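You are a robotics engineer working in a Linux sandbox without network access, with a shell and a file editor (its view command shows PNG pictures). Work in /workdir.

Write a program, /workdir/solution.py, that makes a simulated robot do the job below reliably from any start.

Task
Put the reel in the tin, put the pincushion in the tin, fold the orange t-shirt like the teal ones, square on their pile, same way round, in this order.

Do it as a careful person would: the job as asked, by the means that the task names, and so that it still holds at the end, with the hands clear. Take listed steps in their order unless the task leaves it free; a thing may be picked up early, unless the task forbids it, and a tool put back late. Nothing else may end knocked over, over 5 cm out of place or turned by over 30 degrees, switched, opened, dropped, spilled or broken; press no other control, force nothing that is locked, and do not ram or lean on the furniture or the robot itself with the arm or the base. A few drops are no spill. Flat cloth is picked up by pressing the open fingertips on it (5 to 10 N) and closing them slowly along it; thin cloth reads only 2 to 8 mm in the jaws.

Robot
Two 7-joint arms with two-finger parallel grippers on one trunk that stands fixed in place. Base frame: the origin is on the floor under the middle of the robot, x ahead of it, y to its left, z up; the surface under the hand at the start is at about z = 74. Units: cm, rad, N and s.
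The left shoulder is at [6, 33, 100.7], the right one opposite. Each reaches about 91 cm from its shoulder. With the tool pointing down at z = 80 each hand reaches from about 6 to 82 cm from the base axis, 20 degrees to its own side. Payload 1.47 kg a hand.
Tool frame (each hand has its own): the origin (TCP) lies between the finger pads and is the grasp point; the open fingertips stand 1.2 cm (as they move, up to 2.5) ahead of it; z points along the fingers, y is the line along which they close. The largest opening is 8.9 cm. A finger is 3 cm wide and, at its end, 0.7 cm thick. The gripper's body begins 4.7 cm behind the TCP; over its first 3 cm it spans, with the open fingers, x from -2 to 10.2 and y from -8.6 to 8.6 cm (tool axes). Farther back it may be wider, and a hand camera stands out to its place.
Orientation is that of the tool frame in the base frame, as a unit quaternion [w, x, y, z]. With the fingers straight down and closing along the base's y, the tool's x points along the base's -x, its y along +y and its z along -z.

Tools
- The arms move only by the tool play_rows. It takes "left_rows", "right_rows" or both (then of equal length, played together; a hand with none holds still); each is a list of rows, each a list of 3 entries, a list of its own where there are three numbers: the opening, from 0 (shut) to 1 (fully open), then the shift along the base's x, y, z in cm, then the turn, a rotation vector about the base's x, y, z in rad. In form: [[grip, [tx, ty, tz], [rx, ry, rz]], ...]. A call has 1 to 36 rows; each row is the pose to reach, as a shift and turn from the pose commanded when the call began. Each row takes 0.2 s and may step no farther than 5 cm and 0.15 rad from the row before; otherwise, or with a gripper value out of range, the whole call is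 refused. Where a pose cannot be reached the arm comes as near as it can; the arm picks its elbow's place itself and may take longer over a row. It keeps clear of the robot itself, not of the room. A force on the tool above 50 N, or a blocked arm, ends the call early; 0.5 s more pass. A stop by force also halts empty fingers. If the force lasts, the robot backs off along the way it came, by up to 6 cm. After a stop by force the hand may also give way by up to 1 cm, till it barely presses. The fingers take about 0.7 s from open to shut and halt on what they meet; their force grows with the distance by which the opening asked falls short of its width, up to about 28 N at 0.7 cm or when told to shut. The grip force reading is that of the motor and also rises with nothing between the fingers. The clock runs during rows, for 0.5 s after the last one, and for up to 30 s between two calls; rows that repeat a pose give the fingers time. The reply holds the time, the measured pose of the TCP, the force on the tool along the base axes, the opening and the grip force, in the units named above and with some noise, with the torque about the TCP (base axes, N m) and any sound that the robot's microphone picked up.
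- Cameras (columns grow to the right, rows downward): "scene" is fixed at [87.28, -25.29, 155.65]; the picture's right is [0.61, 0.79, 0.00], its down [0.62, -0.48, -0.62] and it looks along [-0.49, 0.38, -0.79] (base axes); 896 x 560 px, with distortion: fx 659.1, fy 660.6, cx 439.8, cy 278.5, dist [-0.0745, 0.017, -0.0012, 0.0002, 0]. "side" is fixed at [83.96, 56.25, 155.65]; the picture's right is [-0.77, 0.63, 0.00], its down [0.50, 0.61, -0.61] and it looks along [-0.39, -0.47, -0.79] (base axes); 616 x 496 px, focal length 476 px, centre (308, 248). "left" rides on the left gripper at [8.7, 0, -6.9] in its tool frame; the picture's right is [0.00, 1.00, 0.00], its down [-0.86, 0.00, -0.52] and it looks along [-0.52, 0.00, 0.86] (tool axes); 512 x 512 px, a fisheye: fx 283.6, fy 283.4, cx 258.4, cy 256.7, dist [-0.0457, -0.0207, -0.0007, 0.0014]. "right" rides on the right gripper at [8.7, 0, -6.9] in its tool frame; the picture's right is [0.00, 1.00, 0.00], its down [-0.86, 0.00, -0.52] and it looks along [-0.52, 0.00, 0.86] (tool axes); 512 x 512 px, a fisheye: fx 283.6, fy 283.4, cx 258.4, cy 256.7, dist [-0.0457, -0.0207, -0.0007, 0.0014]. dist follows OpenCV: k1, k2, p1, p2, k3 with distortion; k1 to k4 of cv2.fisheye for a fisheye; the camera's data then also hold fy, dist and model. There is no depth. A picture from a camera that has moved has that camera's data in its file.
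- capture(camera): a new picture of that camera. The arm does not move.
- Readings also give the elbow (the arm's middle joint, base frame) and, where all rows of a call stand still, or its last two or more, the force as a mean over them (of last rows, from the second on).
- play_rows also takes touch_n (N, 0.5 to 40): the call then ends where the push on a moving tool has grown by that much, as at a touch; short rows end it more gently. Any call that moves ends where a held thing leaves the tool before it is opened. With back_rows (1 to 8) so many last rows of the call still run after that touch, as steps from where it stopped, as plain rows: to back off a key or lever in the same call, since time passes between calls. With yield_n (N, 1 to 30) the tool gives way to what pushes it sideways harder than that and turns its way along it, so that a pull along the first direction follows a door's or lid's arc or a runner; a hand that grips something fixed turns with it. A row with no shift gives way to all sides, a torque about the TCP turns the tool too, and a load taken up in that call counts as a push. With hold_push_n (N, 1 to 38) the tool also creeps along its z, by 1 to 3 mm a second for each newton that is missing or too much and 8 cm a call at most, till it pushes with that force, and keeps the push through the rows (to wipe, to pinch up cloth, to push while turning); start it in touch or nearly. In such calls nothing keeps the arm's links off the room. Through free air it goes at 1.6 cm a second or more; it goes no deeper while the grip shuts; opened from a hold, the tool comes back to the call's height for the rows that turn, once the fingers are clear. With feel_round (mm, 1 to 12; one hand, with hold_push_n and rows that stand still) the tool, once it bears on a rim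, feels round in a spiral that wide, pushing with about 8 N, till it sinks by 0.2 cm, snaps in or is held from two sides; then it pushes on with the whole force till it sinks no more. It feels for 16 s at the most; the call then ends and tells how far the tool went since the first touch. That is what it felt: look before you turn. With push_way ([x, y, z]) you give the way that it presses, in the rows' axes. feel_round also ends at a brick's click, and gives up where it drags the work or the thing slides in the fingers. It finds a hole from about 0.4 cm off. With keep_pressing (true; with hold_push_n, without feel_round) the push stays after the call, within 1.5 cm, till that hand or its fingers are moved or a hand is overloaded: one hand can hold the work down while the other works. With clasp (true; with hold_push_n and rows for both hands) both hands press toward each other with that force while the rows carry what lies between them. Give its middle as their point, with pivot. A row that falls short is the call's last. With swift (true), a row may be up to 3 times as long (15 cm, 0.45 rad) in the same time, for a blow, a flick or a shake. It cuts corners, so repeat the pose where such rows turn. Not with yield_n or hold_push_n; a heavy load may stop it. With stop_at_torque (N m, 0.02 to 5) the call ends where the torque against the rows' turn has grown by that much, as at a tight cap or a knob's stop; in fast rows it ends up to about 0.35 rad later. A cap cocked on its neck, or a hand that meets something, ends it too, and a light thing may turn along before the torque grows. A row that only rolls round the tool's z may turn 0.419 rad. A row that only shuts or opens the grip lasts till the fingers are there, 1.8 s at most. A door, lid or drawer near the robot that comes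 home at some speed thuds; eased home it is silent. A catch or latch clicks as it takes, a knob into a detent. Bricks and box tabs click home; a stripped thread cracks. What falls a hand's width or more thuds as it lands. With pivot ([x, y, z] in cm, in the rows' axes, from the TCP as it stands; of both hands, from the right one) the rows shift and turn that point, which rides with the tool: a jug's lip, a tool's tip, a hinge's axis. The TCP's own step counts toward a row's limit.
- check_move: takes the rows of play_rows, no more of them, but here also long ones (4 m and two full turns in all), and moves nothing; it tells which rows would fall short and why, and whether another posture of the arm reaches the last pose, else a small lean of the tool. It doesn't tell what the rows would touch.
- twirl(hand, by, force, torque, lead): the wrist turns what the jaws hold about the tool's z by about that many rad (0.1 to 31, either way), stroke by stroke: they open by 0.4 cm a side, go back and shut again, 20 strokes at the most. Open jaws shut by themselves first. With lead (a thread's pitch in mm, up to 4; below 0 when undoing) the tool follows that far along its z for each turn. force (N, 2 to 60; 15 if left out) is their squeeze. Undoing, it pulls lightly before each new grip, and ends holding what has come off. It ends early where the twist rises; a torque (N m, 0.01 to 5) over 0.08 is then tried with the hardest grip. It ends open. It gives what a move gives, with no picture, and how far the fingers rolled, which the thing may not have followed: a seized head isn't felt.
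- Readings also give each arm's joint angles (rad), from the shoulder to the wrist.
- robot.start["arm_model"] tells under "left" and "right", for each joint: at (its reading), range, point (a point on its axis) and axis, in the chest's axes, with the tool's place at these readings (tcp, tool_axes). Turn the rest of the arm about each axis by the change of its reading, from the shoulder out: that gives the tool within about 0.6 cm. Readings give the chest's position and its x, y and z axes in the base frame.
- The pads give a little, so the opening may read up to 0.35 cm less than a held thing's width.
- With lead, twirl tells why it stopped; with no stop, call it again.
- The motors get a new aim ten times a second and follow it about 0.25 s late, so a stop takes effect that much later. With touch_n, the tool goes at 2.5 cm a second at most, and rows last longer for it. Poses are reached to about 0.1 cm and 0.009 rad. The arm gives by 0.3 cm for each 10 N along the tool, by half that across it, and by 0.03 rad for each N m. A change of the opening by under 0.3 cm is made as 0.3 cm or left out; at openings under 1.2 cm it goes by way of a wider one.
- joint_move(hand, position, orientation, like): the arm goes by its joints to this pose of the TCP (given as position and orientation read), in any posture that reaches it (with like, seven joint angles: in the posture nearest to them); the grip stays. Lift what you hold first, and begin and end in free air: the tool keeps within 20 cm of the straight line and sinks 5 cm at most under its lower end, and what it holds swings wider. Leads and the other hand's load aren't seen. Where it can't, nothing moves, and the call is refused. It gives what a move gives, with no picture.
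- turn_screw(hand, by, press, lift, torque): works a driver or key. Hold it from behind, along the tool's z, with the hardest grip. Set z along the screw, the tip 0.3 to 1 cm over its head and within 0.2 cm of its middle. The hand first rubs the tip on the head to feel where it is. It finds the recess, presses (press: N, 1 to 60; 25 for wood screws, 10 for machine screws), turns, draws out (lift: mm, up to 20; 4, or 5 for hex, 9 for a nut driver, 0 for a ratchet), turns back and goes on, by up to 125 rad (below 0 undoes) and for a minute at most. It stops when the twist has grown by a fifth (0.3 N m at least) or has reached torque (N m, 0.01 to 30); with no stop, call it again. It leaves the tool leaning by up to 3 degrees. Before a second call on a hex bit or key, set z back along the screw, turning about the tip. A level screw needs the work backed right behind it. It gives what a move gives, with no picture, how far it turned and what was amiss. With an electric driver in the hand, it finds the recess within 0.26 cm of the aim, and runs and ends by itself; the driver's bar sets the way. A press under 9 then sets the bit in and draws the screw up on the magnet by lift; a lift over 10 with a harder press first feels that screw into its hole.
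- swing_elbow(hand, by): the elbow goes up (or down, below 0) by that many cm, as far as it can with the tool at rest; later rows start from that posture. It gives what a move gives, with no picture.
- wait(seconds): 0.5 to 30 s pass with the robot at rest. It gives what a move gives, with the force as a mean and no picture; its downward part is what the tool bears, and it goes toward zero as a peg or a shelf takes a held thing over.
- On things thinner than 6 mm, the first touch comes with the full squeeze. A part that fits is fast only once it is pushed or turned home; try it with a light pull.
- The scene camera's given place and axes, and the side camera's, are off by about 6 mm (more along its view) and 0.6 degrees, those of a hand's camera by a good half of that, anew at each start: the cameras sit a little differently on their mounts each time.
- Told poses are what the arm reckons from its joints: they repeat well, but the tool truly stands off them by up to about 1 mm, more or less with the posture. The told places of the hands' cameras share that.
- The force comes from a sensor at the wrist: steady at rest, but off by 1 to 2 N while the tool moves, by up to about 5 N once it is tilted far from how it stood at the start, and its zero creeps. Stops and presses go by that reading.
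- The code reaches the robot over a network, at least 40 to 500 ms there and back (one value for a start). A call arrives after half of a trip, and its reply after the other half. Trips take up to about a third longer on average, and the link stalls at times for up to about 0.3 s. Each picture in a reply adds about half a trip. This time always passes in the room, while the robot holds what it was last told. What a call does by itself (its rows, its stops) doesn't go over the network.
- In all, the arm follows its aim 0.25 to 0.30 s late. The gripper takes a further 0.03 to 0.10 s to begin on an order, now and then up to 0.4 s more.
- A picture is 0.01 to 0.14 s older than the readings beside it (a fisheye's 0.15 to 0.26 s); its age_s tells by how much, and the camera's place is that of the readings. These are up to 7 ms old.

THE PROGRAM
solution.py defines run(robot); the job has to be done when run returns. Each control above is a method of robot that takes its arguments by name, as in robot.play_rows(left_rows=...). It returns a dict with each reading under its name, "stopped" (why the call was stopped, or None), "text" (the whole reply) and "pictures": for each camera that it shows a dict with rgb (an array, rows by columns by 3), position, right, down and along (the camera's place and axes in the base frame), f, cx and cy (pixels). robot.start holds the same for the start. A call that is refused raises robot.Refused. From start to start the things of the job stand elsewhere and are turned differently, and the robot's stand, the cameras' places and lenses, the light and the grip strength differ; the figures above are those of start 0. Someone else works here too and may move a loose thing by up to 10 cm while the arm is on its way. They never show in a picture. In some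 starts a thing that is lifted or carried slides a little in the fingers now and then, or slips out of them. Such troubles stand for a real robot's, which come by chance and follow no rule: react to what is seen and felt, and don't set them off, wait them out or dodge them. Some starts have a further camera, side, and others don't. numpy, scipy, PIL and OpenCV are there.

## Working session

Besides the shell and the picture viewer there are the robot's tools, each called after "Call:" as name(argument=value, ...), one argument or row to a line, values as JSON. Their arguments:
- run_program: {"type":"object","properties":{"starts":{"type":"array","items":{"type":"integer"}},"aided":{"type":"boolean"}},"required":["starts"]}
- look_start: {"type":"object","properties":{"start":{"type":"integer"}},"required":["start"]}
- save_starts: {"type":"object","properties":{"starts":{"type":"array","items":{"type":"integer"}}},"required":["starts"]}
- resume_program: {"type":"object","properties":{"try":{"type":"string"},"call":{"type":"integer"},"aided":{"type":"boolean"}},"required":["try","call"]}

Start 0 reads:
clock: 0.0
left_position: [39.74, 23.71, 108.97]
left_orientation: [0.0, 0.001, 1.0, 0.0]
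left_contact_force: [0.0, 0.0, 0.0]
left_ft_torque: [0.0, 0.0, 0.0]
left_opening: 8.88
left_finger_force: 0.1
left_joint angles: [0.621, -0.452, -0.269, 2.105, -0.117, 1.475, -2.756]
left_elbow: [0.09, 38.9, 129.31]
right_position: [43.97, -14.37, 101.48]
right_orientation: [0.0, 0.0, 1.0, 0.001]
right_contact_force: [0.0, 0.0, 0.0]
right_ft_torque: [0.0, 0.0, 0.0]
right_opening: 8.88
right_finger_force: 0.0
right_joint angles: [1.456, -0.307, -0.892, 2.093, -0.25, 1.255, -2.475]
right_elbow: [9.39, -39.2, 129.61]
chest position: [0.01, -0.0, 100.7]
chest axes: [[1.0, 0.0, 0.0], [0.0, 1.0, 0.0], [0.0, 0.0, 1.0]]
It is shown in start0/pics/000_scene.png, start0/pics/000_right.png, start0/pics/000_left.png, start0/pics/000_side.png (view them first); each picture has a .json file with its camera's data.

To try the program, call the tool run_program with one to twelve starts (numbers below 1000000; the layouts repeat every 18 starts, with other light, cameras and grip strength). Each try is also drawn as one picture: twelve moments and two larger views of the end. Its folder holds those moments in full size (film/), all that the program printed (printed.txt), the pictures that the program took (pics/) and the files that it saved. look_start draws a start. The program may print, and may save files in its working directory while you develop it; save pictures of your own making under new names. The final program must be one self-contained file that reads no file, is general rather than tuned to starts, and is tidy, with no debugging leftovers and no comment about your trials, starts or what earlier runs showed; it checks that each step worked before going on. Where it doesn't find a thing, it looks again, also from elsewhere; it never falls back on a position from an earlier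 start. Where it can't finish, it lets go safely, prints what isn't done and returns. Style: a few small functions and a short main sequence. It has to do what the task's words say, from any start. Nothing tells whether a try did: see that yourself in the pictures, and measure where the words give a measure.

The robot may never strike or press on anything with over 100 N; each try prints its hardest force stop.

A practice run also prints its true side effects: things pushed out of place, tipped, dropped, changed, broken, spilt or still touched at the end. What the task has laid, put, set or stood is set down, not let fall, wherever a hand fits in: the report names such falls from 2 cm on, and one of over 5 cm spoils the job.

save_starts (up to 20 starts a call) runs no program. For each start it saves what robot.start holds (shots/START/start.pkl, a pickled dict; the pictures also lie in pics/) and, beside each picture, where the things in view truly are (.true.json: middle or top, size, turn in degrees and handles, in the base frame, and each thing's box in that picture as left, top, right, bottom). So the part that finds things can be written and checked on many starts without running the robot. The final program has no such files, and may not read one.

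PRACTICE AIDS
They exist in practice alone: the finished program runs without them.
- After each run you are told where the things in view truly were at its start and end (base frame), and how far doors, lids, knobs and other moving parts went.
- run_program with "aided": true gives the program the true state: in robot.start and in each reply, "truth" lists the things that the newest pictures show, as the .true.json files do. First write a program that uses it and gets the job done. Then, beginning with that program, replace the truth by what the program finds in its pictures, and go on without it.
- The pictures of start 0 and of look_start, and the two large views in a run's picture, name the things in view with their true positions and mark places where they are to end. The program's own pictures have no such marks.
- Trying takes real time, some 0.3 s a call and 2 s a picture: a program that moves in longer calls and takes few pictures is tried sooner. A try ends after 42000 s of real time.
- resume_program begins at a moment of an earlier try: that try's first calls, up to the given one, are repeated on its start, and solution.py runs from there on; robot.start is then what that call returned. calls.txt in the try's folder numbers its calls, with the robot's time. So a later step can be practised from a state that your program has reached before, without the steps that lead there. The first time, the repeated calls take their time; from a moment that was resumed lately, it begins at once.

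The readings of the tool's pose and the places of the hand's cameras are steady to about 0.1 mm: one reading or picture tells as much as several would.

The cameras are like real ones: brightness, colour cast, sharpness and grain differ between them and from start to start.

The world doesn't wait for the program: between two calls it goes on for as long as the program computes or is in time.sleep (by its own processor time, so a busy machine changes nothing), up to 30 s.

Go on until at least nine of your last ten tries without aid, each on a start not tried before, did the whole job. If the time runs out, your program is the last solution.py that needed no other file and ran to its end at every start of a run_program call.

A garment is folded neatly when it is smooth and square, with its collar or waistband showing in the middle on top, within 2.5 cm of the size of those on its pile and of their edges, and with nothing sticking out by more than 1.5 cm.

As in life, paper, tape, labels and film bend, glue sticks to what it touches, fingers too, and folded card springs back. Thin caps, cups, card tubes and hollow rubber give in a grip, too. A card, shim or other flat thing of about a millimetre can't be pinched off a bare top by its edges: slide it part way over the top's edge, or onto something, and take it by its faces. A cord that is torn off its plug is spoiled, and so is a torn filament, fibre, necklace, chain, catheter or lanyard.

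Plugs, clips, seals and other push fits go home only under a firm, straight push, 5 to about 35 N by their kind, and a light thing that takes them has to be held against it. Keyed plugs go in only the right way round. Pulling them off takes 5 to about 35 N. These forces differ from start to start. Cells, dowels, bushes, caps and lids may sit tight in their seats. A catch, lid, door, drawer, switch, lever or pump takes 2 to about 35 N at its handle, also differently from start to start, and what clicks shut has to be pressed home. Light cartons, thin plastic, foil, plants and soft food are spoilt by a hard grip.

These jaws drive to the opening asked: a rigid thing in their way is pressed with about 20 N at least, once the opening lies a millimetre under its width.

```bash
cd /workdir; ls -laR . | head -50; cat start0/pics/*.json; nproc; free -g; python3 -c "import cv2, numpy, scipy; print(cv2.__version__, numpy.__version__, scipy.__version__)"; pip list 2>/dev/null
```

```text
.:
total 16
drwxr-xr-x  4 agent agent 4096 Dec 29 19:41 .
drwxr-xr-x 22 root  root  4096 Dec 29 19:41 ..
drwxr-xr-x  2 agent agent 4096 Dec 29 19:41 pics
drwxr-xr-x  3 agent agent 4096 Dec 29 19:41 start0

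./pics:
total 8
drwxr-xr-x 2 agent agent 4096 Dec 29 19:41 .
drwxr-xr-x 4 agent agent 4096 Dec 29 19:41 ..

./start0:
total 12
drwxr-xr-x 3 agent agent 4096 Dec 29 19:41 .
drwxr-xr-x 4 agent agent 4096 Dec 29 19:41 ..
drwxr-xr-x 2 agent agent 4096 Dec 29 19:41 pics

./start0/pics:
total 1764
drwxr-xr-x 2 agent agent   4096 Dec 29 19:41 .
drwxr-xr-x 3 agent agent   4096 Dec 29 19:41 ..
-rw-r--r-- 1 agent agent    268 Jan  1  1970 000_left.json
-rw-r--r-- 1 agent agent 271180 Jan  1  1970 000_left.png
-rw-r--r-- 1 agent agent    268 Jan  1  1970 000_right.json
-rw-r--r-- 1 agent agent 363397 Jan  1  1970 000_right.png
-rw-r--r-- 1 agent agent    274 Jan  1  1970 000_scene.json
-rw-r--r-- 1 agent agent 719432 Jan  1  1970 000_scene.png
-rw-r--r-- 1 agent agent    196 Jan  1  1970 000_side.json
-rw-r--r-- 1 agent agent 419032 Jan  1  1970 000_side.png
{"position": [31.0, 23.68, 116.0], "right": [0.0028, 1.0, -0.0], "down": [0.8555, -0.0023, 0.5178], "along": [0.5177, -0.0015, -0.8555], "f": 283.6, "cx": 258.4, "cy": 256.7, "fy": 283.4, "dist": [-0.0457, -0.0207, -0.0007, 0.0014], "model": "fisheye", "age_s": 0.173}{"position": [35.36, -14.25, 108.45], "right": [0.0007, 1.0, 0.0008], "down": [0.856, -0.001, 0.5171], "along": [0.5171, 0.0003, -0.856], "f": 283.6, "cx": 258.4, "cy": 256.7, "fy": 283.4, "dist": [-0.0457, -0.0207, -0.0007, 0.0014], "model": "fisheye", "age_s": 0.16}{"position": [87.28, -25.29, 155.65], "right": [0.6134, 0.7898, 0.0], "down": [0.6211, -0.4824, -0.6177], "along": [-0.4879, 0.3789, -0.7864], "f": 659.1, "cx": 439.8, "cy": 278.5, "fy": 660.6, "dist": [-0.0745, 0.017, -0.0012, 0.0002, 0], "model": "radial", "age_s": 0.062}{"position": [83.96, 56.25, 155.65], "right": [-0.7728, 0.6346, 0.0], "down": [0.5034, 0.6131, -0.6088], "along": [-0.3864, -0.4705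, -0.7933], "f": 475.8, "cx": 308.0, "cy": 248.0, "age_s": 0.051}2
               total        used        free      shared  buff/cache   available
Mem:               3           0           3           0           0           3
Swap:              0           0           0
4.12.0 2.3.5 1.16.1
```

View /workdir/start0/pics/000_scene.png

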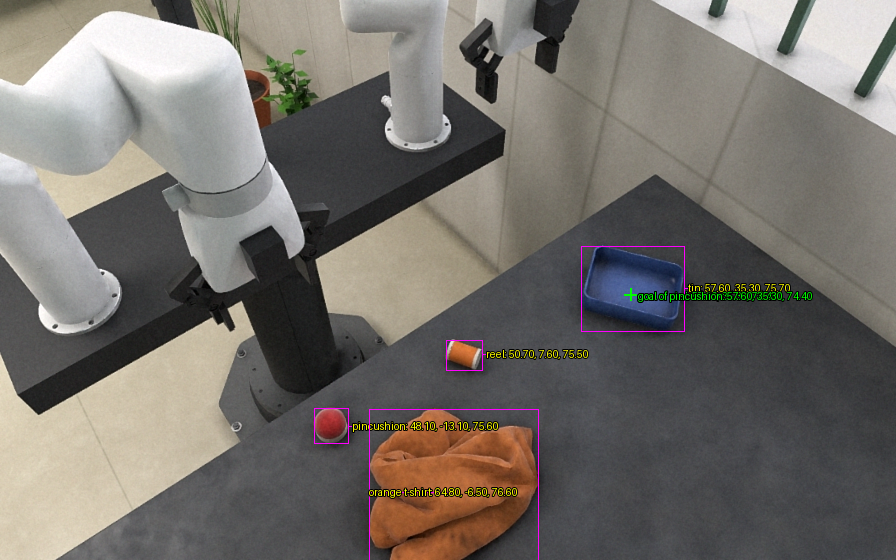

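View /workdir/start0/pics/000_side.png

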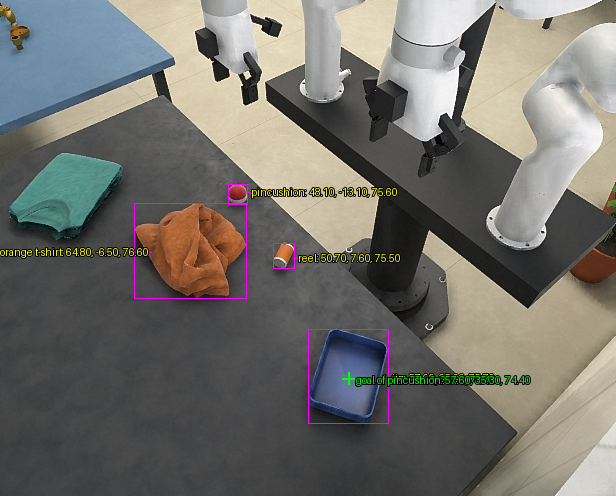

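View /workdir/start0/pics/000_left.png

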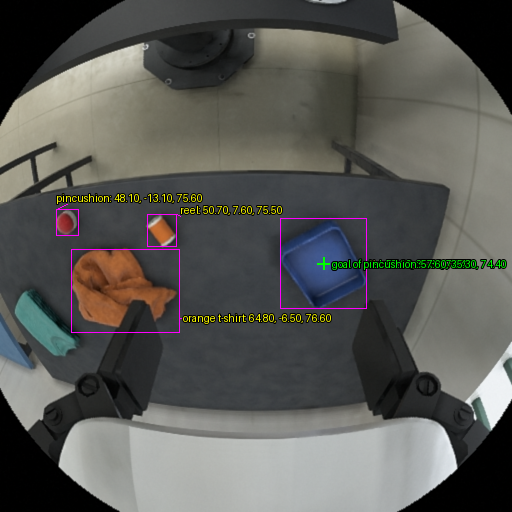

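View /workdir/start0/pics/000_right.png

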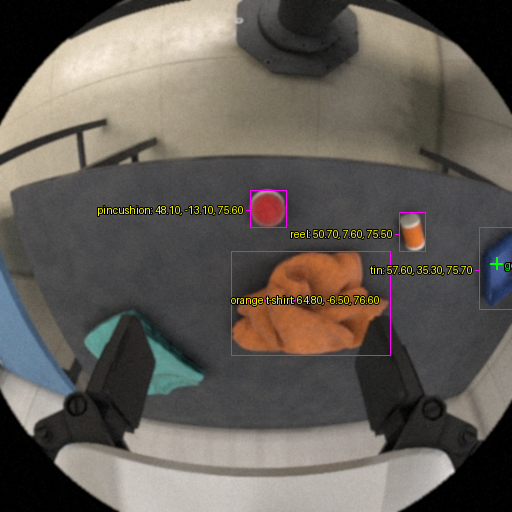

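Call:
save_starts(
  starts=[0,1,2,3,4,5,6,7,8,9,10,11,12,13,14,15,16,17],
)

```text
shots/0: start.pkl, pics/000_scene.true.json, pics/000_right.true.json, pics/000_left.true.json, pics/000_side.true.json
shots/1: start.pkl, pics/000_scene.true.json, pics/000_right.true.json, pics/000_left.true.json, pics/000_side.true.json
shots/2: start.pkl, pics/000_scene.true.json, pics/000_right.true.json, pics/000_left.true.json, pics/000_side.true.json
shots/3: start.pkl, pics/000_scene.true.json, pics/000_right.true.json, pics/000_left.true.json, pics/000_side.true.json
shots/4: start.pkl, pics/000_scene.true.json, pics/000_right.true.json, pics/000_left.true.json, pics/000_side.true.json
shots/5: start.pkl, pics/000_scene.true.json, pics/000_right.true.json, pics/000_left.true.json, pics/000_side.true.json
shots/6: start.pkl, pics/000_scene.true.json, pics/000_right.true.json, pics/000_left.true.json, pics/000_side.true.json
shots/7: start.pkl, pics/000_scene.true.json, pics/000_right.true.json, pics/000_left.true.json, pics/000_side.true.json
shots/8: start.pkl, pics/000_scene.true.json, pics/000_right.true.json, pics/000_left.true.json, pics/000_side.true.json
shots/9: start.pkl, pics/000_scene.true.json, pics/000_right.true.json, pics/000_left.true.json, pics/000_side.true.json
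shots/10: start.pkl, pics/000_scene.true.json, pics/000_right.true.json, pics/000_left.true.json, pics/000_side.true.json
shots/11: start.pkl, pics/000_scene.true.json, pics/000_right.true.json, pics/000_left.true.json, pics/000_side.true.json
shots/12: start.pkl, pics/000_scene.true.json, pics/000_right.true.json, pics/000_left.true.json, pics/000_side.true.json
shots/13: start.pkl, pics/000_scene.true.json, pics/000_right.true.json, pics/000_left.true.json, pics/000_side.true.json
shots/14: start.pkl, pics/000_scene.true.json, pics/000_right.true.json, pics/000_left.true.json, pics/000_side.true.json
shots/15: start.pkl, pics/000_scene.true.json, pics/000_right.true.json, pics/000_left.true.json, pics/000_side.true.json
shots/16: start.pkl, pics/000_scene.true.json, pics/000_right.true.json, pics/000_left.true.json, pics/000_side.true.json
shots/17: start.pkl, pics/000_scene.true.json, pics/000_right.true.json, pics/000_left.true.json, pics/000_side.true.json
```

```bash
cd /workdir; mkdir -p view; cat > mont.py <<'E'
import sys,cv2,numpy as np
def mont(ims,cols,w=None,labels=None):
    out=[]
    for i,im in enumerate(ims):
        if isinstance(im,str): im=cv2.imread(im)
        if w: im=cv2.resize(im,(w,int(im.shape[0]*w/im.shape[1])),interpolation=cv2.INTER_AREA)
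        im=im.copy()
        if labels: cv2.putText(im,str(labels[i]),(5,18),0,0.6,(0,255,255),2)
        out.append(im)
    H=max(o.shape[0] for o in out);W=max(o.shape[1] for o in out)
    rows=(len(out)+cols-1)//cols
    M=np.zeros((rows*H,cols*W,3),np.uint8)
    for i,o in enumerate(out): M[i//cols*H:i//cols*H+o.shape[0],i%cols*W:i%cols*W+o.shape[1]]=o
    return M
if __name__=='__main__':
    fs=sys.argv[4:]
    cv2.imwrite(sys.argv[1],mont(fs,int(sys.argv[2]),int(sys.argv[3]),[f.split('/')[-1][:-4] for f in fs]))
E
python3 -c "
from mont import *
cv2.imwrite('view/a.png',mont([f'shots/{i}/pics/000_scene.png' for i in range(9)],3,600,range(9)))
cv2.imwrite('view/b.png',mont([f'shots/{i}/pics/000_scene.png' for i in range(9,18)],3,600,range(9,18)))
"
```

```text
(no output)
```

View /workdir/view/a.png

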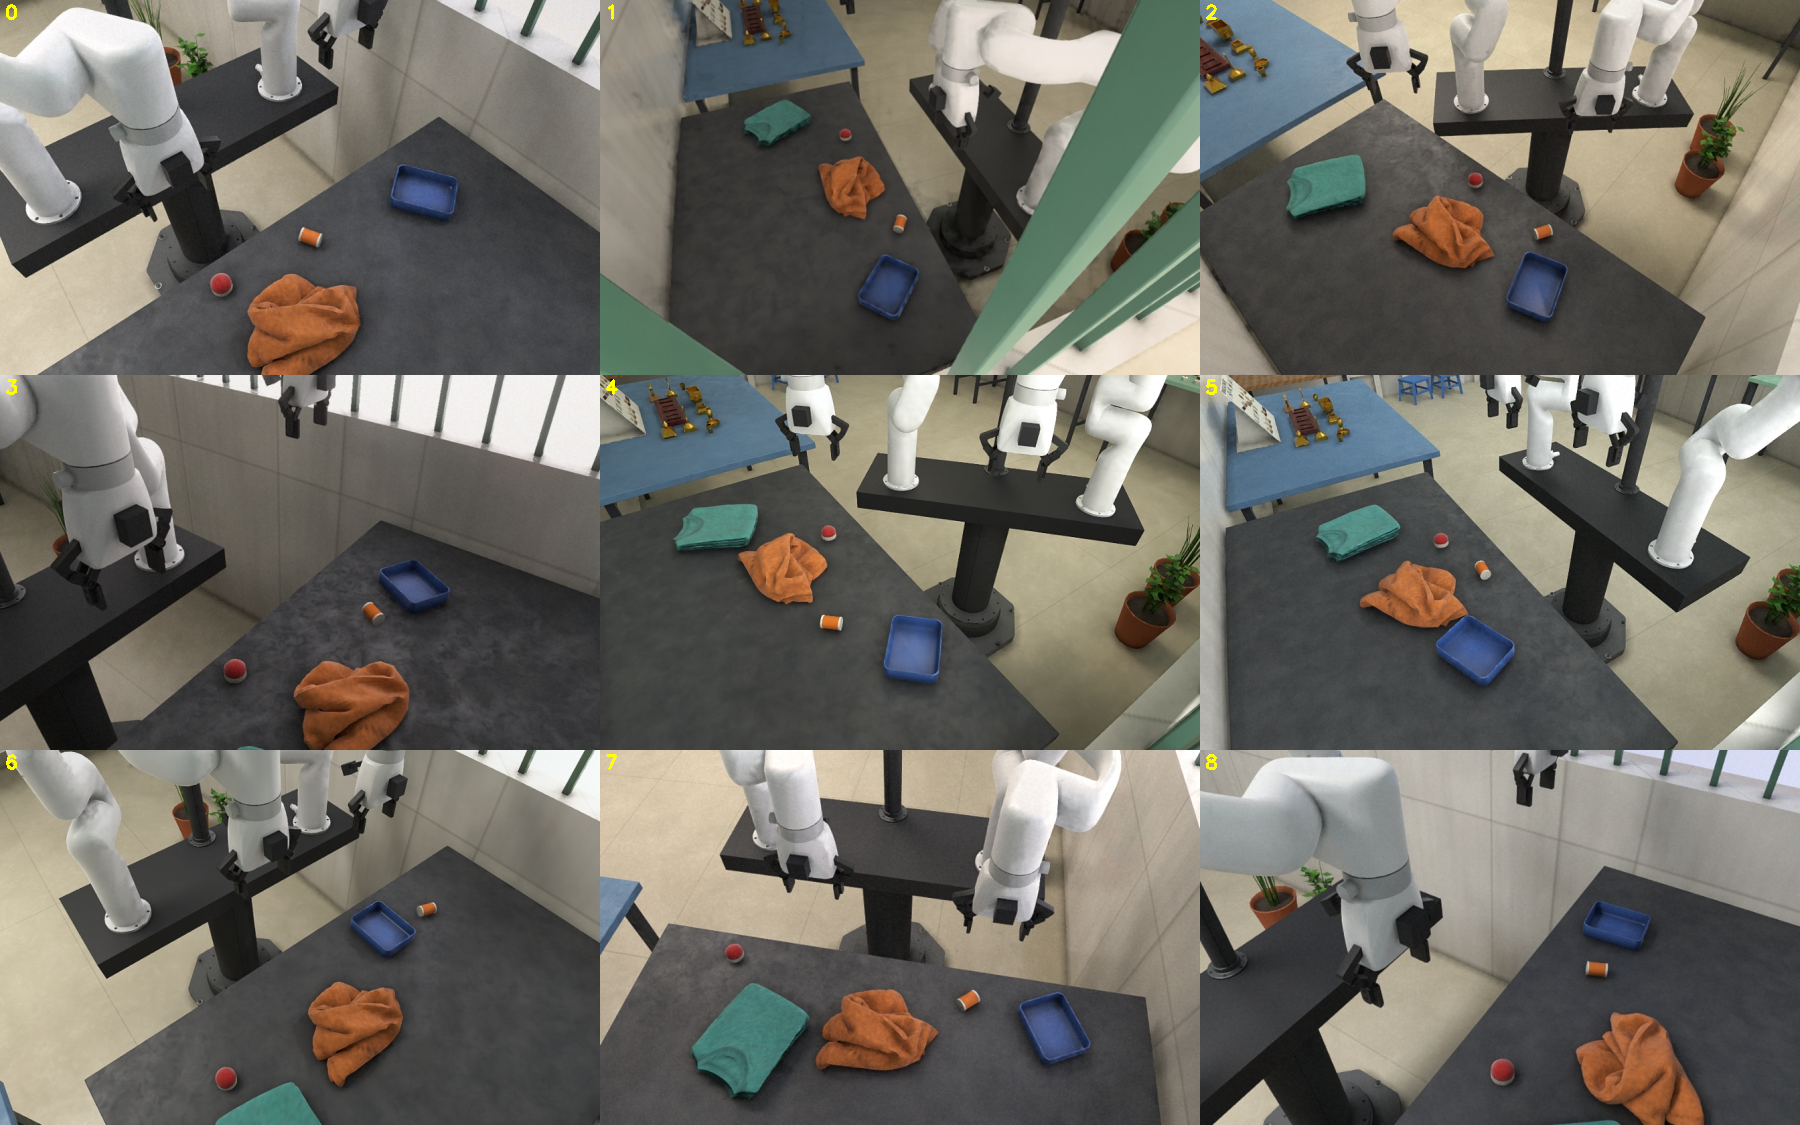

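View /workdir/view/b.png

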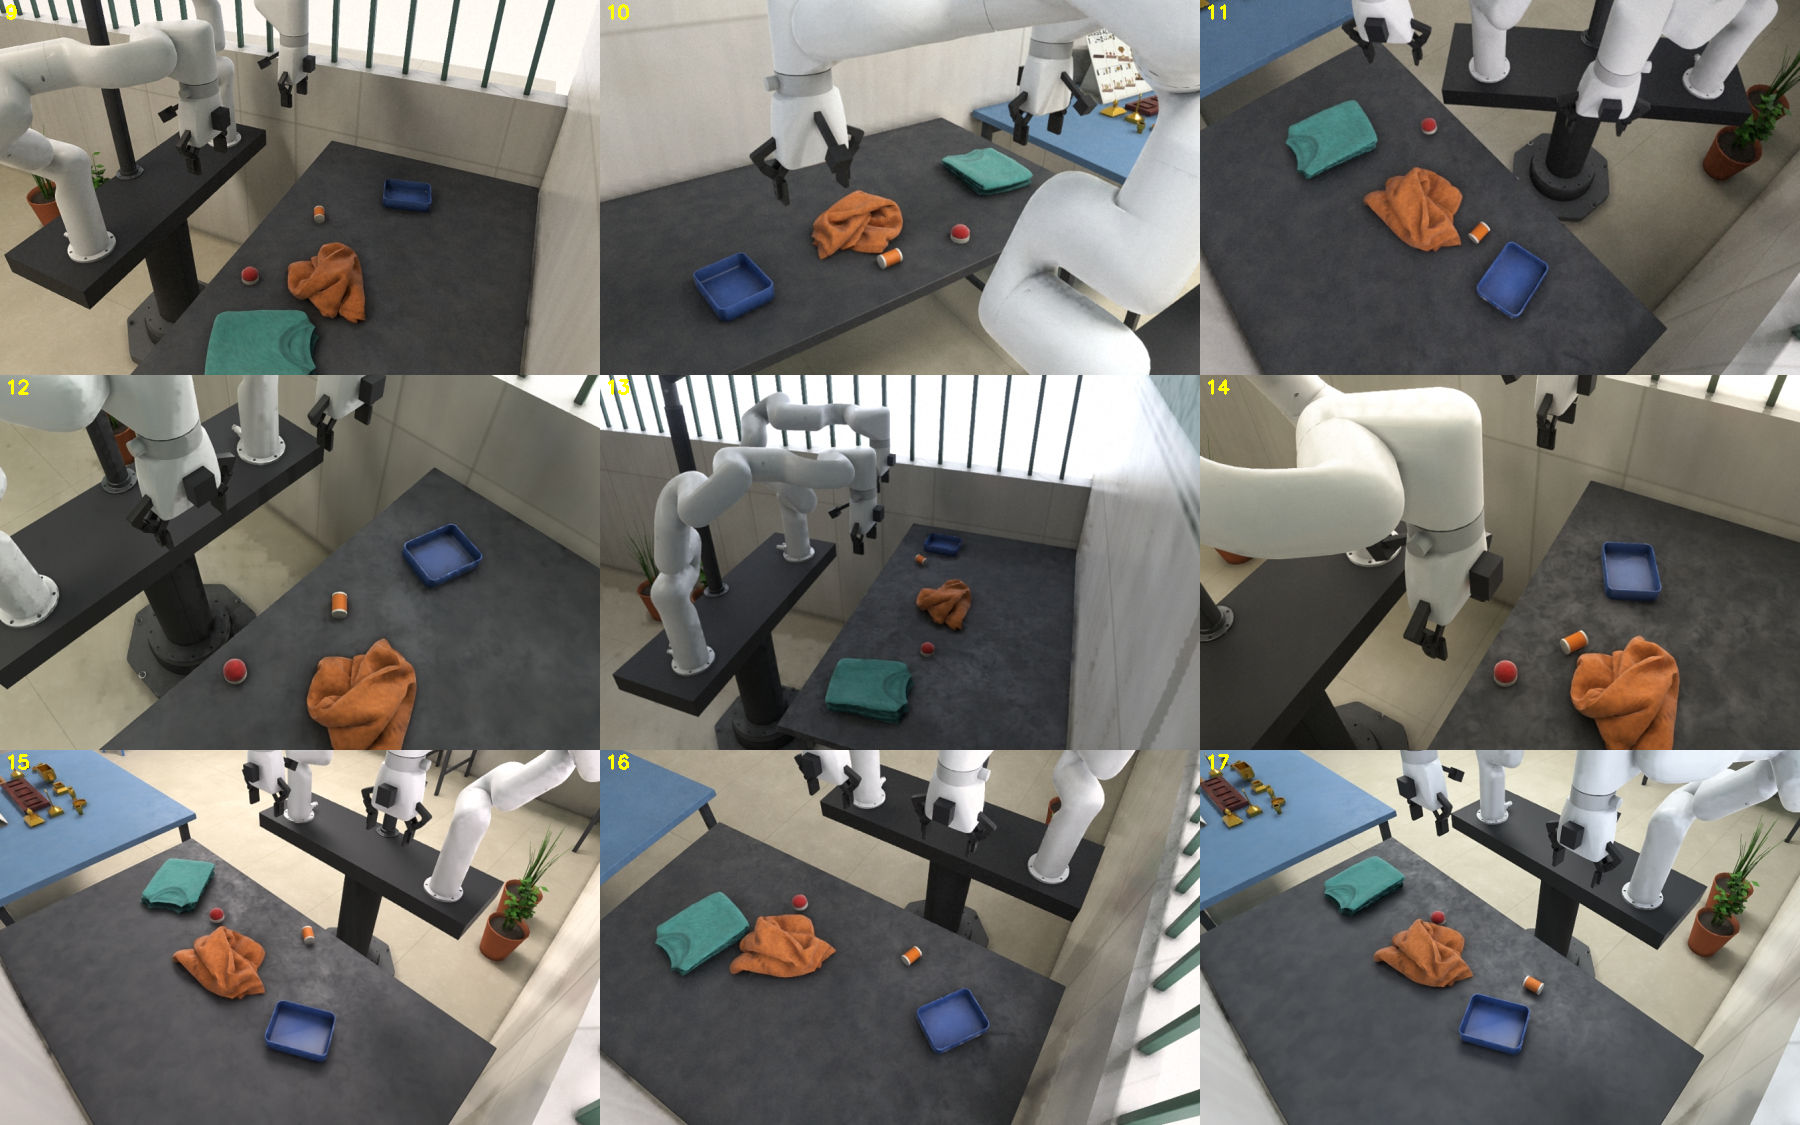

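```bash
cd /workdir; python3 -c "
import json,glob,pickle
for i in range(18):
    T={}
    for f in glob.glob(f'shots/{i}/pics/*.true.json'):
        for t in json.load(open(f))['things']: t.pop('box',None); T[t['name']]=t
    d=pickle.load(open(f'shots/{i}/start.pkl','rb'))
    print('--',i,d['left_position'],d['right_position'],d['chest position'],d['scene']['position'],d.get('side',{}).get('position'))
    for n,t in T.items():
        if n!='mending tin': print('  ',n,{k:v for k,v in t.items() if k not in('name','corners','own_corners','foot_top_z')})
"
```

```text
Traceback (most recent call last):
  File "<string>", line 8, in <module>
    print('--',i,d['left_position'],d['right_position'],d['chest position'],d['scene']['position'],d.get('side',{}).get('position'))
                                                                            ~^^^^^^^^^
KeyError: 'scene'
```

```bash
cd /workdir; python3 -c "
import json,glob,pickle
for i in range(18):
    T={}
    for f in glob.glob(f'shots/{i}/pics/*.true.json'):
        for t in json.load(open(f))['things']: t.pop('box',None); T[t['name']]=t
    d=pickle.load(open(f'shots/{i}/start.pkl','rb'));P=d['pictures']
    print('--',i,d['left_position'],d['right_position'],d['chest position'],P['scene']['position'],P['scene']['rgb'].shape,P.get('side',{}).get('position'),P['left']['rgb'].shape,P['left']['f'],P['left']['model'])
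    for n,t in T.items():
        if n!='mending tin': print('  ',n,*[v for k,v in t.items() if k not in('name','corners','foot_top_z')])
"
```

```text
-- 0 [39.74, 23.71, 108.97] [43.97, -14.37, 101.48] [0.01, -0.0, 100.7] [ 87.28 -25.29 155.65] (560, 896, 3) [ 83.96  56.25 155.65] (512, 512, 3) 283.6 fisheye
   reel [50.7, 7.6, 75.5] [3.0, 3.0, 4.4] -60.0 90
   pincushion [48.1, -13.1, 75.6] [4.2, 4.2, 3.3] 76.0 0
   orange t-shirt [64.8, -6.5, 76.6] 81.3 [[66.3, -7.7, 74.1], [64.6, -1.2, 74.1], [63.5, 2.9, 74.5], [69.1, -15.4, 74.1]] 0.24 [67.9, 4.5, 74.1]
   tin [57.6, 35.3, 75.7] [11.0, 14.0, 3.5] -57.0 0
-- 1 [37.83, 26.69, 106.56] [40.06, -54.09, 106.57] [0.01, -0.01, 100.7] [ 71.38  78.13 156.47] (560, 896, 3) [ 86.16 -76.35 153.62] (512, 512, 3) 283.6 fisheye
   reel [49.8, 26.4, 75.5] [3.0, 3.0, 4.4] -36.0 90
   pincushion [53.9, -17.9, 75.6] [4.2, 4.2, 3.3] 157.0 0
   orange t-shirt [59.5, 6.0, 76.6] 81.3 [[61.1, 4.9, 74.1], [59.1, 11.3, 74.1], [57.8, 15.3, 74.5], [64.3, -2.7, 74.1]] 0.23 [62.2, 17.2, 74.1]
   tin [59.5, 43.6, 75.7] [11.0, 14.0, 3.5] -48.0 0
-- 2 [46.1, -4.05, 97.48] [40.51, -49.68, 106.92] [0.02, -0.02, 100.69] [108.4  -31.12 154.83] (560, 896, 3) [ 65.73 -78.23 154.86] (512, 512, 3) 283.6 fisheye
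   reel [61.7, -15.6, 75.5] [3.0, 3.0, 4.4] -164.0 90
   pincushion [43.1, -32.6, 75.6] [4.2, 4.2, 3.3] 130.0 0
   orange t-shirt [60.2, -41.2, 76.6] 81.3 [[60.9, -43.0, 74.1], [62.6, -36.5, 74.1], [63.6, -32.4, 74.5], [59.7, -51.1, 74.1]] 0.24 [68.3, -33.1, 74.1]
   folded teal t-shirt [43.1, -76.4, 75.0] [18.9, 22.9, 2.1] -168.0 0
   tin [76.4, -19.0, 75.7] [11.0, 14.0, 3.5] 63.0 0
-- 3 [38.13, 52.19, 110.51] [46.26, 0.32, 105.81] [0.0, 0.02, 100.71] [ 93.05 -25.2  143.44] (560, 896, 3) [ 96.99  69.09 159.7 ] (512, 512, 3) 283.6 fisheye
   reel [61.2, 46.0, 75.5] [3.0, 3.0, 4.4] -117.0 90
   pincushion [48.2, 16.1, 75.6] [4.2, 4.2, 3.3] -102.0 0
   orange t-shirt [70.2, 22.0, 76.6] 81.3 [[71.7, 20.8, 74.1], [70.4, 27.4, 74.1], [69.6, 31.5, 74.5], [73.9, 12.9, 74.1]] 0.24 [74.1, 32.9, 74.1]
   folded teal t-shirt [74.6, -0.5, 75.0] [18.9, 22.9, 2.1] -73.0 0
   tin [64.0, 59.9, 75.7] [11.0, 14.0, 3.5] 62.0 0
-- 4 [46.26, -1.21, 103.63] [43.8, -46.77, 101.76] [0.01, -0.0, 100.69] [120.07 -12.26 141.18] (560, 896, 3) [124.73  81.57 184.79] (512, 512, 3) 283.6 fisheye
   reel [71.8, -35.7, 75.5] [3.0, 3.0, 4.4] 11.0 90
   pincushion [41.1, -47.3, 75.6] [4.2, 4.2, 3.3] 77.0 0
   orange t-shirt [57.5, -54.3, 76.6] 81.3 [[58.1, -56.2, 74.1], [60.6, -50.0, 74.1], [62.1, -46.0, 74.5], [55.6, -64.1, 74.1]] 0.24 [66.7, -47.4, 74.1]
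   folded teal t-shirt [46.4, -80.4, 75.0] [18.9, 22.9, 2.1] -162.0 0
   tin [74.6, -16.7, 75.7] [11.0, 14.0, 3.5] -87.0 0
-- 5 [37.47, 27.2, 110.48] [38.47, -7.03, 106.54] [0.0, 0.01, 100.69] [ 88.59  75.77 140.68] (560, 896, 3) [ 94.69 -35.92 144.4 ] (512, 512, 3) 283.6 fisheye
   reel [56.3, 12.7, 75.5] [3.0, 3.0, 4.4] 171.0 90
   pincushion [60.6, -5.0, 75.6] [4.2, 4.2, 3.3] 107.0 0
   orange t-shirt [75.4, 12.3, 76.6] 81.3 [[77.3, 12.4, 74.1], [71.9, 16.3, 74.1], [68.4, 18.8, 74.5], [84.4, 8.2, 74.1]] 0.24 [70.8, 22.9, 74.1]
-- 6 [41.91, 19.74, 101.53] [44.43, -13.04, 104.44] [-0.0, -0.0, 100.71] [ 90.32 -43.21 155.51] (560, 896, 3) [ 88.72  39.1  155.51] (512, 512, 3) 283.6 fisheye
   reel [56.4, 30.9, 75.5] [3.0, 3.0, 4.4] 159.0 90
   pincushion [60.6, -36.5, 75.6] [4.2, 4.2, 3.3] -68.0 0
   orange t-shirt [68.4, -8.5, 76.6] 81.3 [[70.0, -9.5, 74.1], [67.8, -3.2, 74.1], [66.5, 0.8, 74.5], [73.3, -17.1, 74.1]] 0.24 [70.8, 2.7, 74.1]
   tin [53.6, 16.2, 75.7] [11.0, 14.0, 3.5] -92.0 0
-- 7 [49.62, 30.4, 101.66] [45.98, -4.91, 101.43] [-0.0, 0.0, 100.69] [102.13  21.72 169.45] (560, 896, 3) [ 89.98 -56.62 196.16] (512, 512, 3) 283.6 fisheye
   reel [51.0, 28.7, 75.5] [3.0, 3.0, 4.4] 43.0 90
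   pincushion [48.4, -28.3, 75.6] [4.2, 4.2, 3.3] -25.0 0
   orange t-shirt [62.7, 9.2, 76.6] 81.3 [[64.4, 8.4, 74.1], [61.3, 14.3, 74.1], [59.2, 18.0, 74.5], [68.9, 1.5, 74.1]] 0.24 [63.2, 20.7, 74.1]
   tin [54.7, 47.5, 75.7] [11.0, 14.0, 3.5] -63.0 0
   folded teal t-shirt [69.6, -16.9, 75.0] [18.9, 22.9, 2.1] -113.0 0
-- 8 [41.04, 49.24, 108.72] [46.27, -0.11, 102.22] [-0.01, 0.0, 100.71] [ 80.04 -29.83 146.96] (560, 896, 3) [107.2   79.23 140.61] (512, 512, 3) 283.6 fisheye
   reel [61.9, 41.8, 75.5] [3.0, 3.0, 4.4] -68.0 90
   pincushion [57.5, 9.3, 75.6] [4.2, 4.2, 3.3] 101.0 0
   orange t-shirt [78.4, 22.1, 76.6] 81.3 [[80.3, 22.2, 74.1], [74.9, 26.2, 74.1], [71.5, 28.7, 74.5], [87.3, 17.8, 74.1]] 0.24 [73.9, 32.7, 74.1]
   folded teal t-shirt [77.6, -3.0, 75.0] [18.9, 22.9, 2.1] -58.0 0
   tin [60.4, 58.0, 75.7] [11.0, 14.0, 3.5] 94.0 0
-- 9 [43.5, 15.67, 105.31] [42.93, -25.15, 107.57] [0.0, -0.0, 100.68] [ 97.67 -94.72 159.28] (560, 896, 3) [ 53.53  78.59 140.24] (512, 512, 3) 283.6 fisheye
   reel [56.4, 5.2, 75.5] [3.0, 3.0, 4.4] -156.0 90
   pincushion [50.7, -24.4, 75.6] [4.2, 4.2, 3.3] -67.0 0
   orange t-shirt [69.3, -17.7, 76.6] 81.3 [[71.1, -18.0, 74.1], [66.8, -12.9, 74.1], [64.0, -9.7, 74.5], [77.1, -23.8, 74.1]] 0.24 [67.3, -6.3, 74.1]
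   folded teal t-shirt [65.4, -42.7, 75.0] [18.9, 22.9, 2.1] -68.0 0
-- 10 [48.36, 41.55, 102.19] [46.05, -4.82, 101.31] [0.01, -0.0, 100.69] [-11.03  65.9  136.82] (560, 896, 3) [ 77.03 -74.68 154.55] (512, 512, 3) 283.6 fisheye
   reel [56.6, 22.7, 75.5] [3.0, 3.0, 4.4] 9.0 90
   pincushion [55.7, 4.4, 75.6] [4.2, 4.2, 3.3] -2.0 0
   orange t-shirt [72.2, 21.5, 76.6] 81.3 [[74.1, 21.1, 74.1], [69.7, 26.2, 74.1], [66.9, 29.3, 74.5], [80.0, 15.4, 74.1]] 0.24 [70.1, 32.7, 74.1]
   tin [65.3, 52.8, 75.7] [11.0, 14.0, 3.5] -82.0 0
   folded teal t-shirt [76.4, -22.4, 75.0] [18.9, 22.9, 2.1] -98.0 0
-- 11 [45.52, -8.29, 99.76] [35.67, -49.93, 105.35] [0.0, 0.02, 100.72] [ 94.71 -25.22 162.47] (560, 896, 3) [ 22.19 -95.95 138.27] (512, 512, 3) 283.6 fisheye
   reel [60.6, -30.7, 75.5] [3.0, 3.0, 4.4] 53.0 90
   pincushion [30.5, -47.6, 75.6] [4.2, 4.2, 3.3] -128.0 0
   orange t-shirt [55.5, -46.8, 76.6] 81.3 [[56.1, -48.5, 74.1], [58.3, -42.2, 74.1], [59.7, -38.2, 74.5], [54.1, -56.5, 74.1]] 0.24 [64.3, -39.4, 74.1]
   folded teal t-shirt [37.1, -74.8, 75.0] [18.9, 22.9, 2.1] -146.0 0
   tin [71.3, -22.1, 75.7] [11.0, 14.0, 3.5] 60.0 0
-- 12 [40.27, 22.82, 105.77] [38.34, -8.03, 105.5] [-0.02, -0.01, 100.7] [ 80.79 -29.5  157.43] (560, 896, 3) [ 99.84  29.41 157.43] (512, 512, 3) 283.6 fisheye
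   reel [52.4, 11.5, 75.5] [3.0, 3.0, 4.4] -138.0 90
   pincushion [48.2, -12.5, 75.6] [4.2, 4.2, 3.3] -113.0 0
   orange t-shirt [69.4, -0.4, 76.6] 81.3 [[71.2, -0.7, 74.1], [66.9, 4.4, 74.1], [64.2, 7.6, 74.5], [77.1, -6.6, 74.1]] 0.24 [67.5, 11.0, 74.1]
   tin [59.9, 36.0, 75.7] [11.0, 14.0, 3.5] 161.0 0
-- 13 [38.64, 42.9, 105.39] [49.96, -0.1, 105.84] [-0.02, 0.0, 100.68] [  98.73 -111.87  174.5 ] (560, 896, 3) [-16.29  58.39 137.35] (512, 512, 3) 283.6 fisheye
   reel [55.3, 42.9, 75.5] [3.0, 3.0, 4.4] 60.0 90
   pincushion [71.6, -5.7, 75.6] [4.2, 4.2, 3.3] -59.0 0
   orange t-shirt [71.5, 18.8, 76.6] 81.3 [[73.1, 17.7, 74.1], [71.0, 24.1, 74.1], [69.6, 28.1, 74.5], [76.4, 10.2, 74.1]] 0.23 [73.9, 30.0, 74.1]
   tin [60.5, 57.1, 75.7] [11.0, 14.0, 3.5] 89.0 0
   folded teal t-shirt [62.3, -26.1, 75.0] [18.9, 22.9, 2.1] -82.0 0
-- 14 [41.6, 48.78, 105.79] [45.95, 5.51, 104.05] [0.02, -0.0, 100.69] [ 66.89 -23.7  151.17] (560, 896, 3) [ 90.87  71.94 151.14] (512, 512, 3) 283.6 fisheye
   reel [56.3, 28.4, 75.5] [3.0, 3.0, 4.4] 145.0 90
   pincushion [47.6, 16.8, 75.6] [4.2, 4.2, 3.3] 133.0 0
   orange t-shirt [69.1, 22.1, 76.6] 81.3 [[70.8, 21.2, 74.1], [68.2, 27.4, 74.1], [66.5, 31.2, 74.5], [74.7, 13.9, 74.1]] 0.24 [70.6, 33.5, 74.1]
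   tin [60.6, 50.6, 75.7] [11.0, 14.0, 3.5] 23.0 0
   folded teal t-shirt [72.4, -4.7, 75.0] [18.9, 22.9, 2.1] -89.0 0
-- 15 [38.33, 25.85, 105.91] [45.69, -7.46, 102.51] [0.02, 0.01, 100.71] [105.89  60.99 149.59] (560, 896, 3) [ 76.47 -40.29 157.54] (512, 512, 3) 283.6 fisheye
   reel [53.4, 16.7, 75.5] [3.0, 3.0, 4.4] 144.0 90
   pincushion [66.6, -7.8, 75.6] [4.2, 4.2, 3.3] 86.0 0
   orange t-shirt [76.3, 7.3, 76.6] 81.3 [[78.0, 6.4, 74.1], [75.4, 12.6, 74.1], [73.7, 16.5, 74.5], [81.8, -0.9, 74.1]] 0.24 [77.9, 18.7, 74.1]
   folded teal t-shirt [67.6, -27.3, 75.0] [18.9, 22.9, 2.1] -59.0 0
-- 16 [44.21, 13.63, 106.52] [43.26, -16.62, 105.13] [-0.0, 0.01, 100.71] [100.01  34.13 159.68] (560, 896, 3) [ 88.88 -57.15 139.73] (512, 512, 3) 283.6 fisheye
   reel [55.1, 12.6, 75.5] [3.0, 3.0, 4.4] -108.0 90
   pincushion [56.0, -23.0, 75.6] [4.2, 4.2, 3.3] 177.0 0
   orange t-shirt [70.6, -17.8, 76.6] 81.3 [[72.5, -18.0, 74.1], [67.7, -13.3, 74.1], [64.7, -10.3, 74.5], [78.9, -23.2, 74.1]] 0.24 [67.7, -6.6, 74.1]
   tin [65.4, 29.3, 75.7] [11.0, 14.0, 3.5] -125.0 0
-- 17 [44.2, 29.98, 104.23] [54.17, -5.28, 104.37] [0.01, 0.01, 100.7] [ 96.56  58.99 149.5 ] (560, 896, 3) [ 97.91 -26.93 149.53] (512, 512, 3) 283.6 fisheye
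   reel [55.5, 31.0, 75.5] [3.0, 3.0, 4.4] 11.0 90
   pincushion [57.5, -3.4, 75.6] [4.2, 4.2, 3.3] 98.0 0
   orange t-shirt [68.3, 4.2, 76.6] 81.3 [[70.1, 3.7, 74.1], [66.4, 9.2, 74.1], [64.0, 12.7, 74.5], [75.3, -2.8, 74.1]] 0.24 [67.7, 15.7, 74.1]
   tin [69.6, 31.7, 75.7] [11.0, 14.0, 3.5] -152.0 0
   folded teal t-shirt [66.1, -31.8, 75.0] [18.9, 22.9, 2.1] -92.0 0
```

Call:
look_start(
  start=7,
)

```text
clock: 0.0
left_position: [49.62, 30.4, 101.66]
left_orientation: [0.0, -0.001, 1.0, 0.0]
left_contact_force: [0.0, 0.0, 0.0]
left_ft_torque: [0.0, 0.0, 0.0]
left_opening: 8.88
left_finger_force: 0.0
left_joint angles: [1.391, -0.405, -1.154, 2.03, -0.382, 1.304, -2.765]
left_elbow: [9.0, 43.3, 128.52]
right_position: [45.98, -4.91, 101.43]
right_orientation: [0.0, 0.0, 1.0, 0.0]
right_contact_force: [0.0, 0.0, 0.0]
right_ft_torque: [0.0, 0.0, 0.0]
right_opening: 8.88
right_finger_force: 0.1
right_joint angles: [0.412, 0.038, 0.204, 1.861, -0.009, 1.244, -2.524]
right_elbow: [11.3, -29.5, 129.78]
chest position: [-0.0, 0.0, 100.69]
chest axes: [[1.0, 0.0, 0.0], [0.0, 1.0, 0.0], [0.0, 0.0, 1.0]]
pictures: runs/002_start7/pics/000_scene.png, runs/002_start7/pics/000_right.png, runs/002_start7/pics/000_left.png, runs/002_start7/pics/000_side.png
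```

```bash
cd /workdir; cat shots/7/pics/000_scene.true.json; echo; ls; ls pics; python3 -c "
import cv2
a=cv2.imread('shots/7/pics/000_scene.png')[320:540,110:530]
cv2.imwrite('view/a.png',cv2.resize(a,None,fx=3.5,fy=3.5,interpolation=cv2.INTER_CUBIC))"
```

```text
{"time_s": 0.0, "things": [{"name": "reel", "centre": [51.0, 28.7, 75.5], "size": [3.0, 3.0, 4.4], "yaw": 43.0, "tilt": 90, "foot_top_z": [74.0, 77.0], "box": [532, 358, 567, 390]}, {"name": "mending tin", "top": [54.7, 47.5, 74.4], "size": [10.4, 13.4], "yaw": -63.0}, {"name": "pincushion", "centre": [48.4, -28.3, 75.6], "size": [4.2, 4.2, 3.3], "yaw": -25.0, "tilt": 0, "foot_top_z": [74.0, 77.3], "box": [186, 289, 216, 318]}, {"name": "orange t-shirt", "centre": [62.7, 9.2, 76.6], "corners": [[66.6, 20.0, 74.8], [51.7, 13.2, 74.5], [55.4, 2.1, 76.3], [72.2, -0.4, 74.8]], "top_z": 81.3, "own_corners": [[64.4, 8.4, 74.1], [61.3, 14.3, 74.1], [59.2, 18.0, 74.5], [68.9, 1.5, 74.1]], "lies_open": 0.24, "neck": [63.2, 20.7, 74.1], "box": [322, 357, 506, 478]}, {"name": "tin", "centre": [54.7, 47.5, 75.7], "size": [11.0, 14.0, 3.5], "yaw": -63.0, "tilt": 0, "foot_top_z": [74.0, 77.5], "box": [622, 362, 733, 471]}, {"name": "folded teal t-shirt", "centre": [69.1, -16.2, 77.1], "size": [18.9, 22.9, 2.1], "yaw": -110.0, "tilt": 0, "foot_top_z": [76.1, 78.2], "box": [134, 347, 313, 516]}, {"name": "folded teal t-shirt", "centre": [69.6, -16.9, 75.0], "size": [18.9, 22.9, 2.1], "yaw": -113.0, "tilt": 0, "foot_top_z": [73.8, 76.2], "box": [134, 406, 311, 522]}]}
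mont.py
pics
runs
shots
start0
view
```

View /workdir/view/a.png

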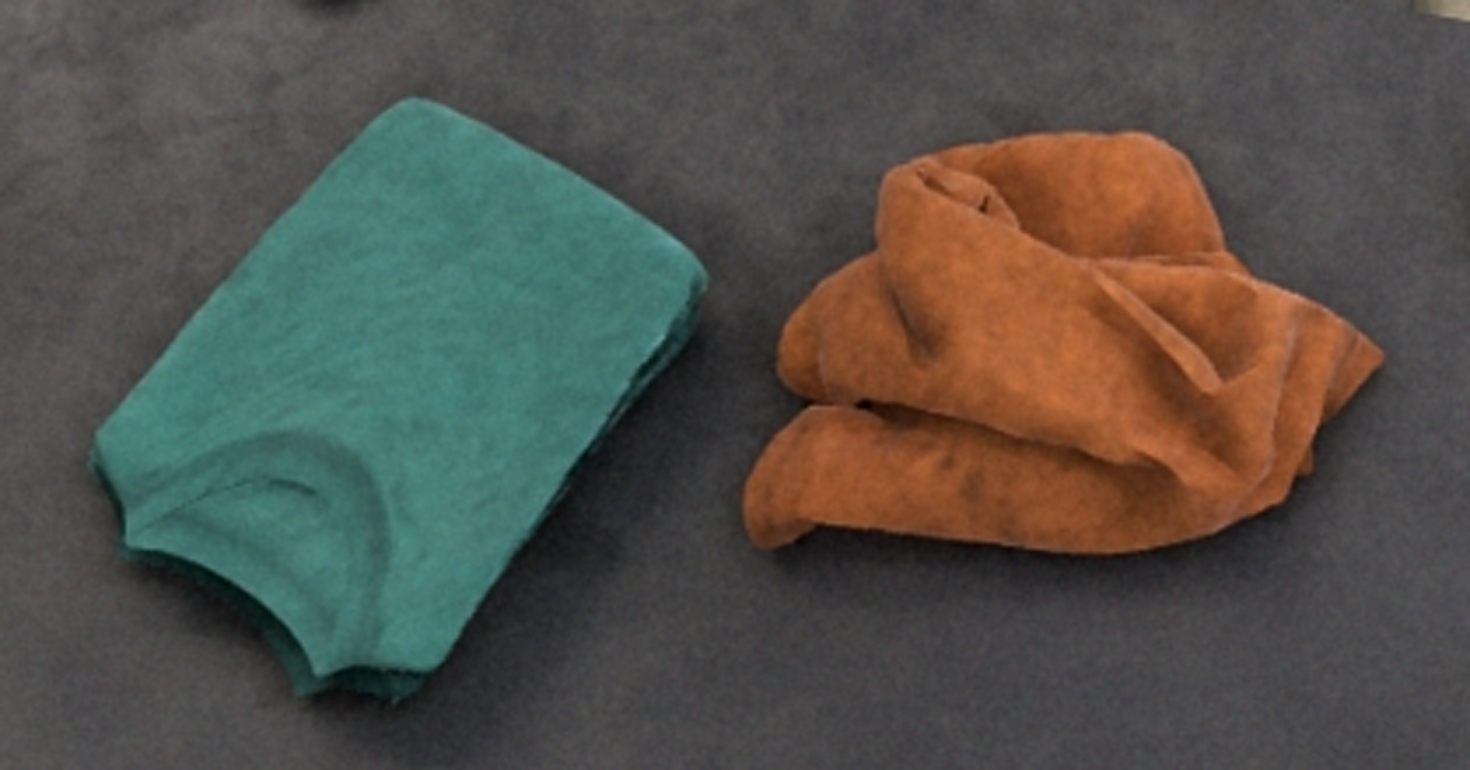

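```bash
cd /workdir; cat > cam.py <<'E'
import numpy as np, cv2, json
def project(c,P):
    P=np.asarray(P,float)-np.asarray(c['position'])
    x,y,z=P@np.asarray(c['right']),P@np.asarray(c['down']),P@np.asarray(c['along'])
    f=c['f'];fy=c.get('fy',f);d=c.get('dist');m=c.get('model')
    if m=='fisheye':
        r=np.hypot(x,y)+1e-9;t=np.arctan2(r,z);t2=t*t
        td=t*(1+t2*(d[0]+t2*(d[1]+t2*(d[2]+t2*d[3]))))
        u,v=x/r*td,y/r*td;ok=t<1.25
    else:
        ok=z>1;z=np.maximum(z,1e-3);u,v=x/z,y/z
        if d is not None:
            r2=u*u+v*v;k=1+r2*(d[0]+r2*(d[1]+r2*d[4]));ok&=r2<1.5
            u,v=u*k+2*d[2]*u*v+d[3]*(r2+2*u*u),v*k+d[2]*(r2+2*v*v)+2*d[3]*u*v
    return np.where(ok,u*f+c['cx'],-1e3),np.where(ok,v*fy+c['cy'],-1e3)
def load(path):
    c=json.load(open(path[:-4]+'.json'));c['rgb']=cv2.imread(path)[...,::-1].copy();return c
def ortho(c,z=74,x0=10,x1=125,y0=-100,y1=90,res=0.4,img=None):
    X,Y=np.meshgrid(np.arange(x1,x0,-res),np.arange(y1,y0,-res),indexing='ij')
    u,v=project(c,np.stack([X,Y,np.full_like(X,z)],-1))
    return cv2.remap(c['rgb'] if img is None else img,u.astype('f4'),v.astype('f4'),cv2.INTER_LINEAR)
E
python3 -c "
from cam import *;from mont import mont
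import pickle
ims=[]
for i in range(18):
    P=pickle.load(open(f'shots/{i}/start.pkl','rb'))['pictures']
    o=ortho(P['left'],x0=0)[...,::-1].copy();o2=ortho(P['right'],x0=0)[...,::-1]
    ym=(P['left']['position'][1]+P['right']['position'][1])/2
    k=int((90-ym)/.4);o[:,k:]=o2[:,k:]
    for s in(33,-33): cv2.circle(o,(int((90-s)/.4),int((125-6)/.4)),int(70/.4),(0,255,255),1)
    for x in range(0,125,20): cv2.putText(o,str(x),(0,int((125-x)/.4)),0,.35,(0,0,255),1)
    ims.append(o)
cv2.imwrite('view/a.png',mont(ims,4,None,range(18)))
"
```

```text
(no output)
```

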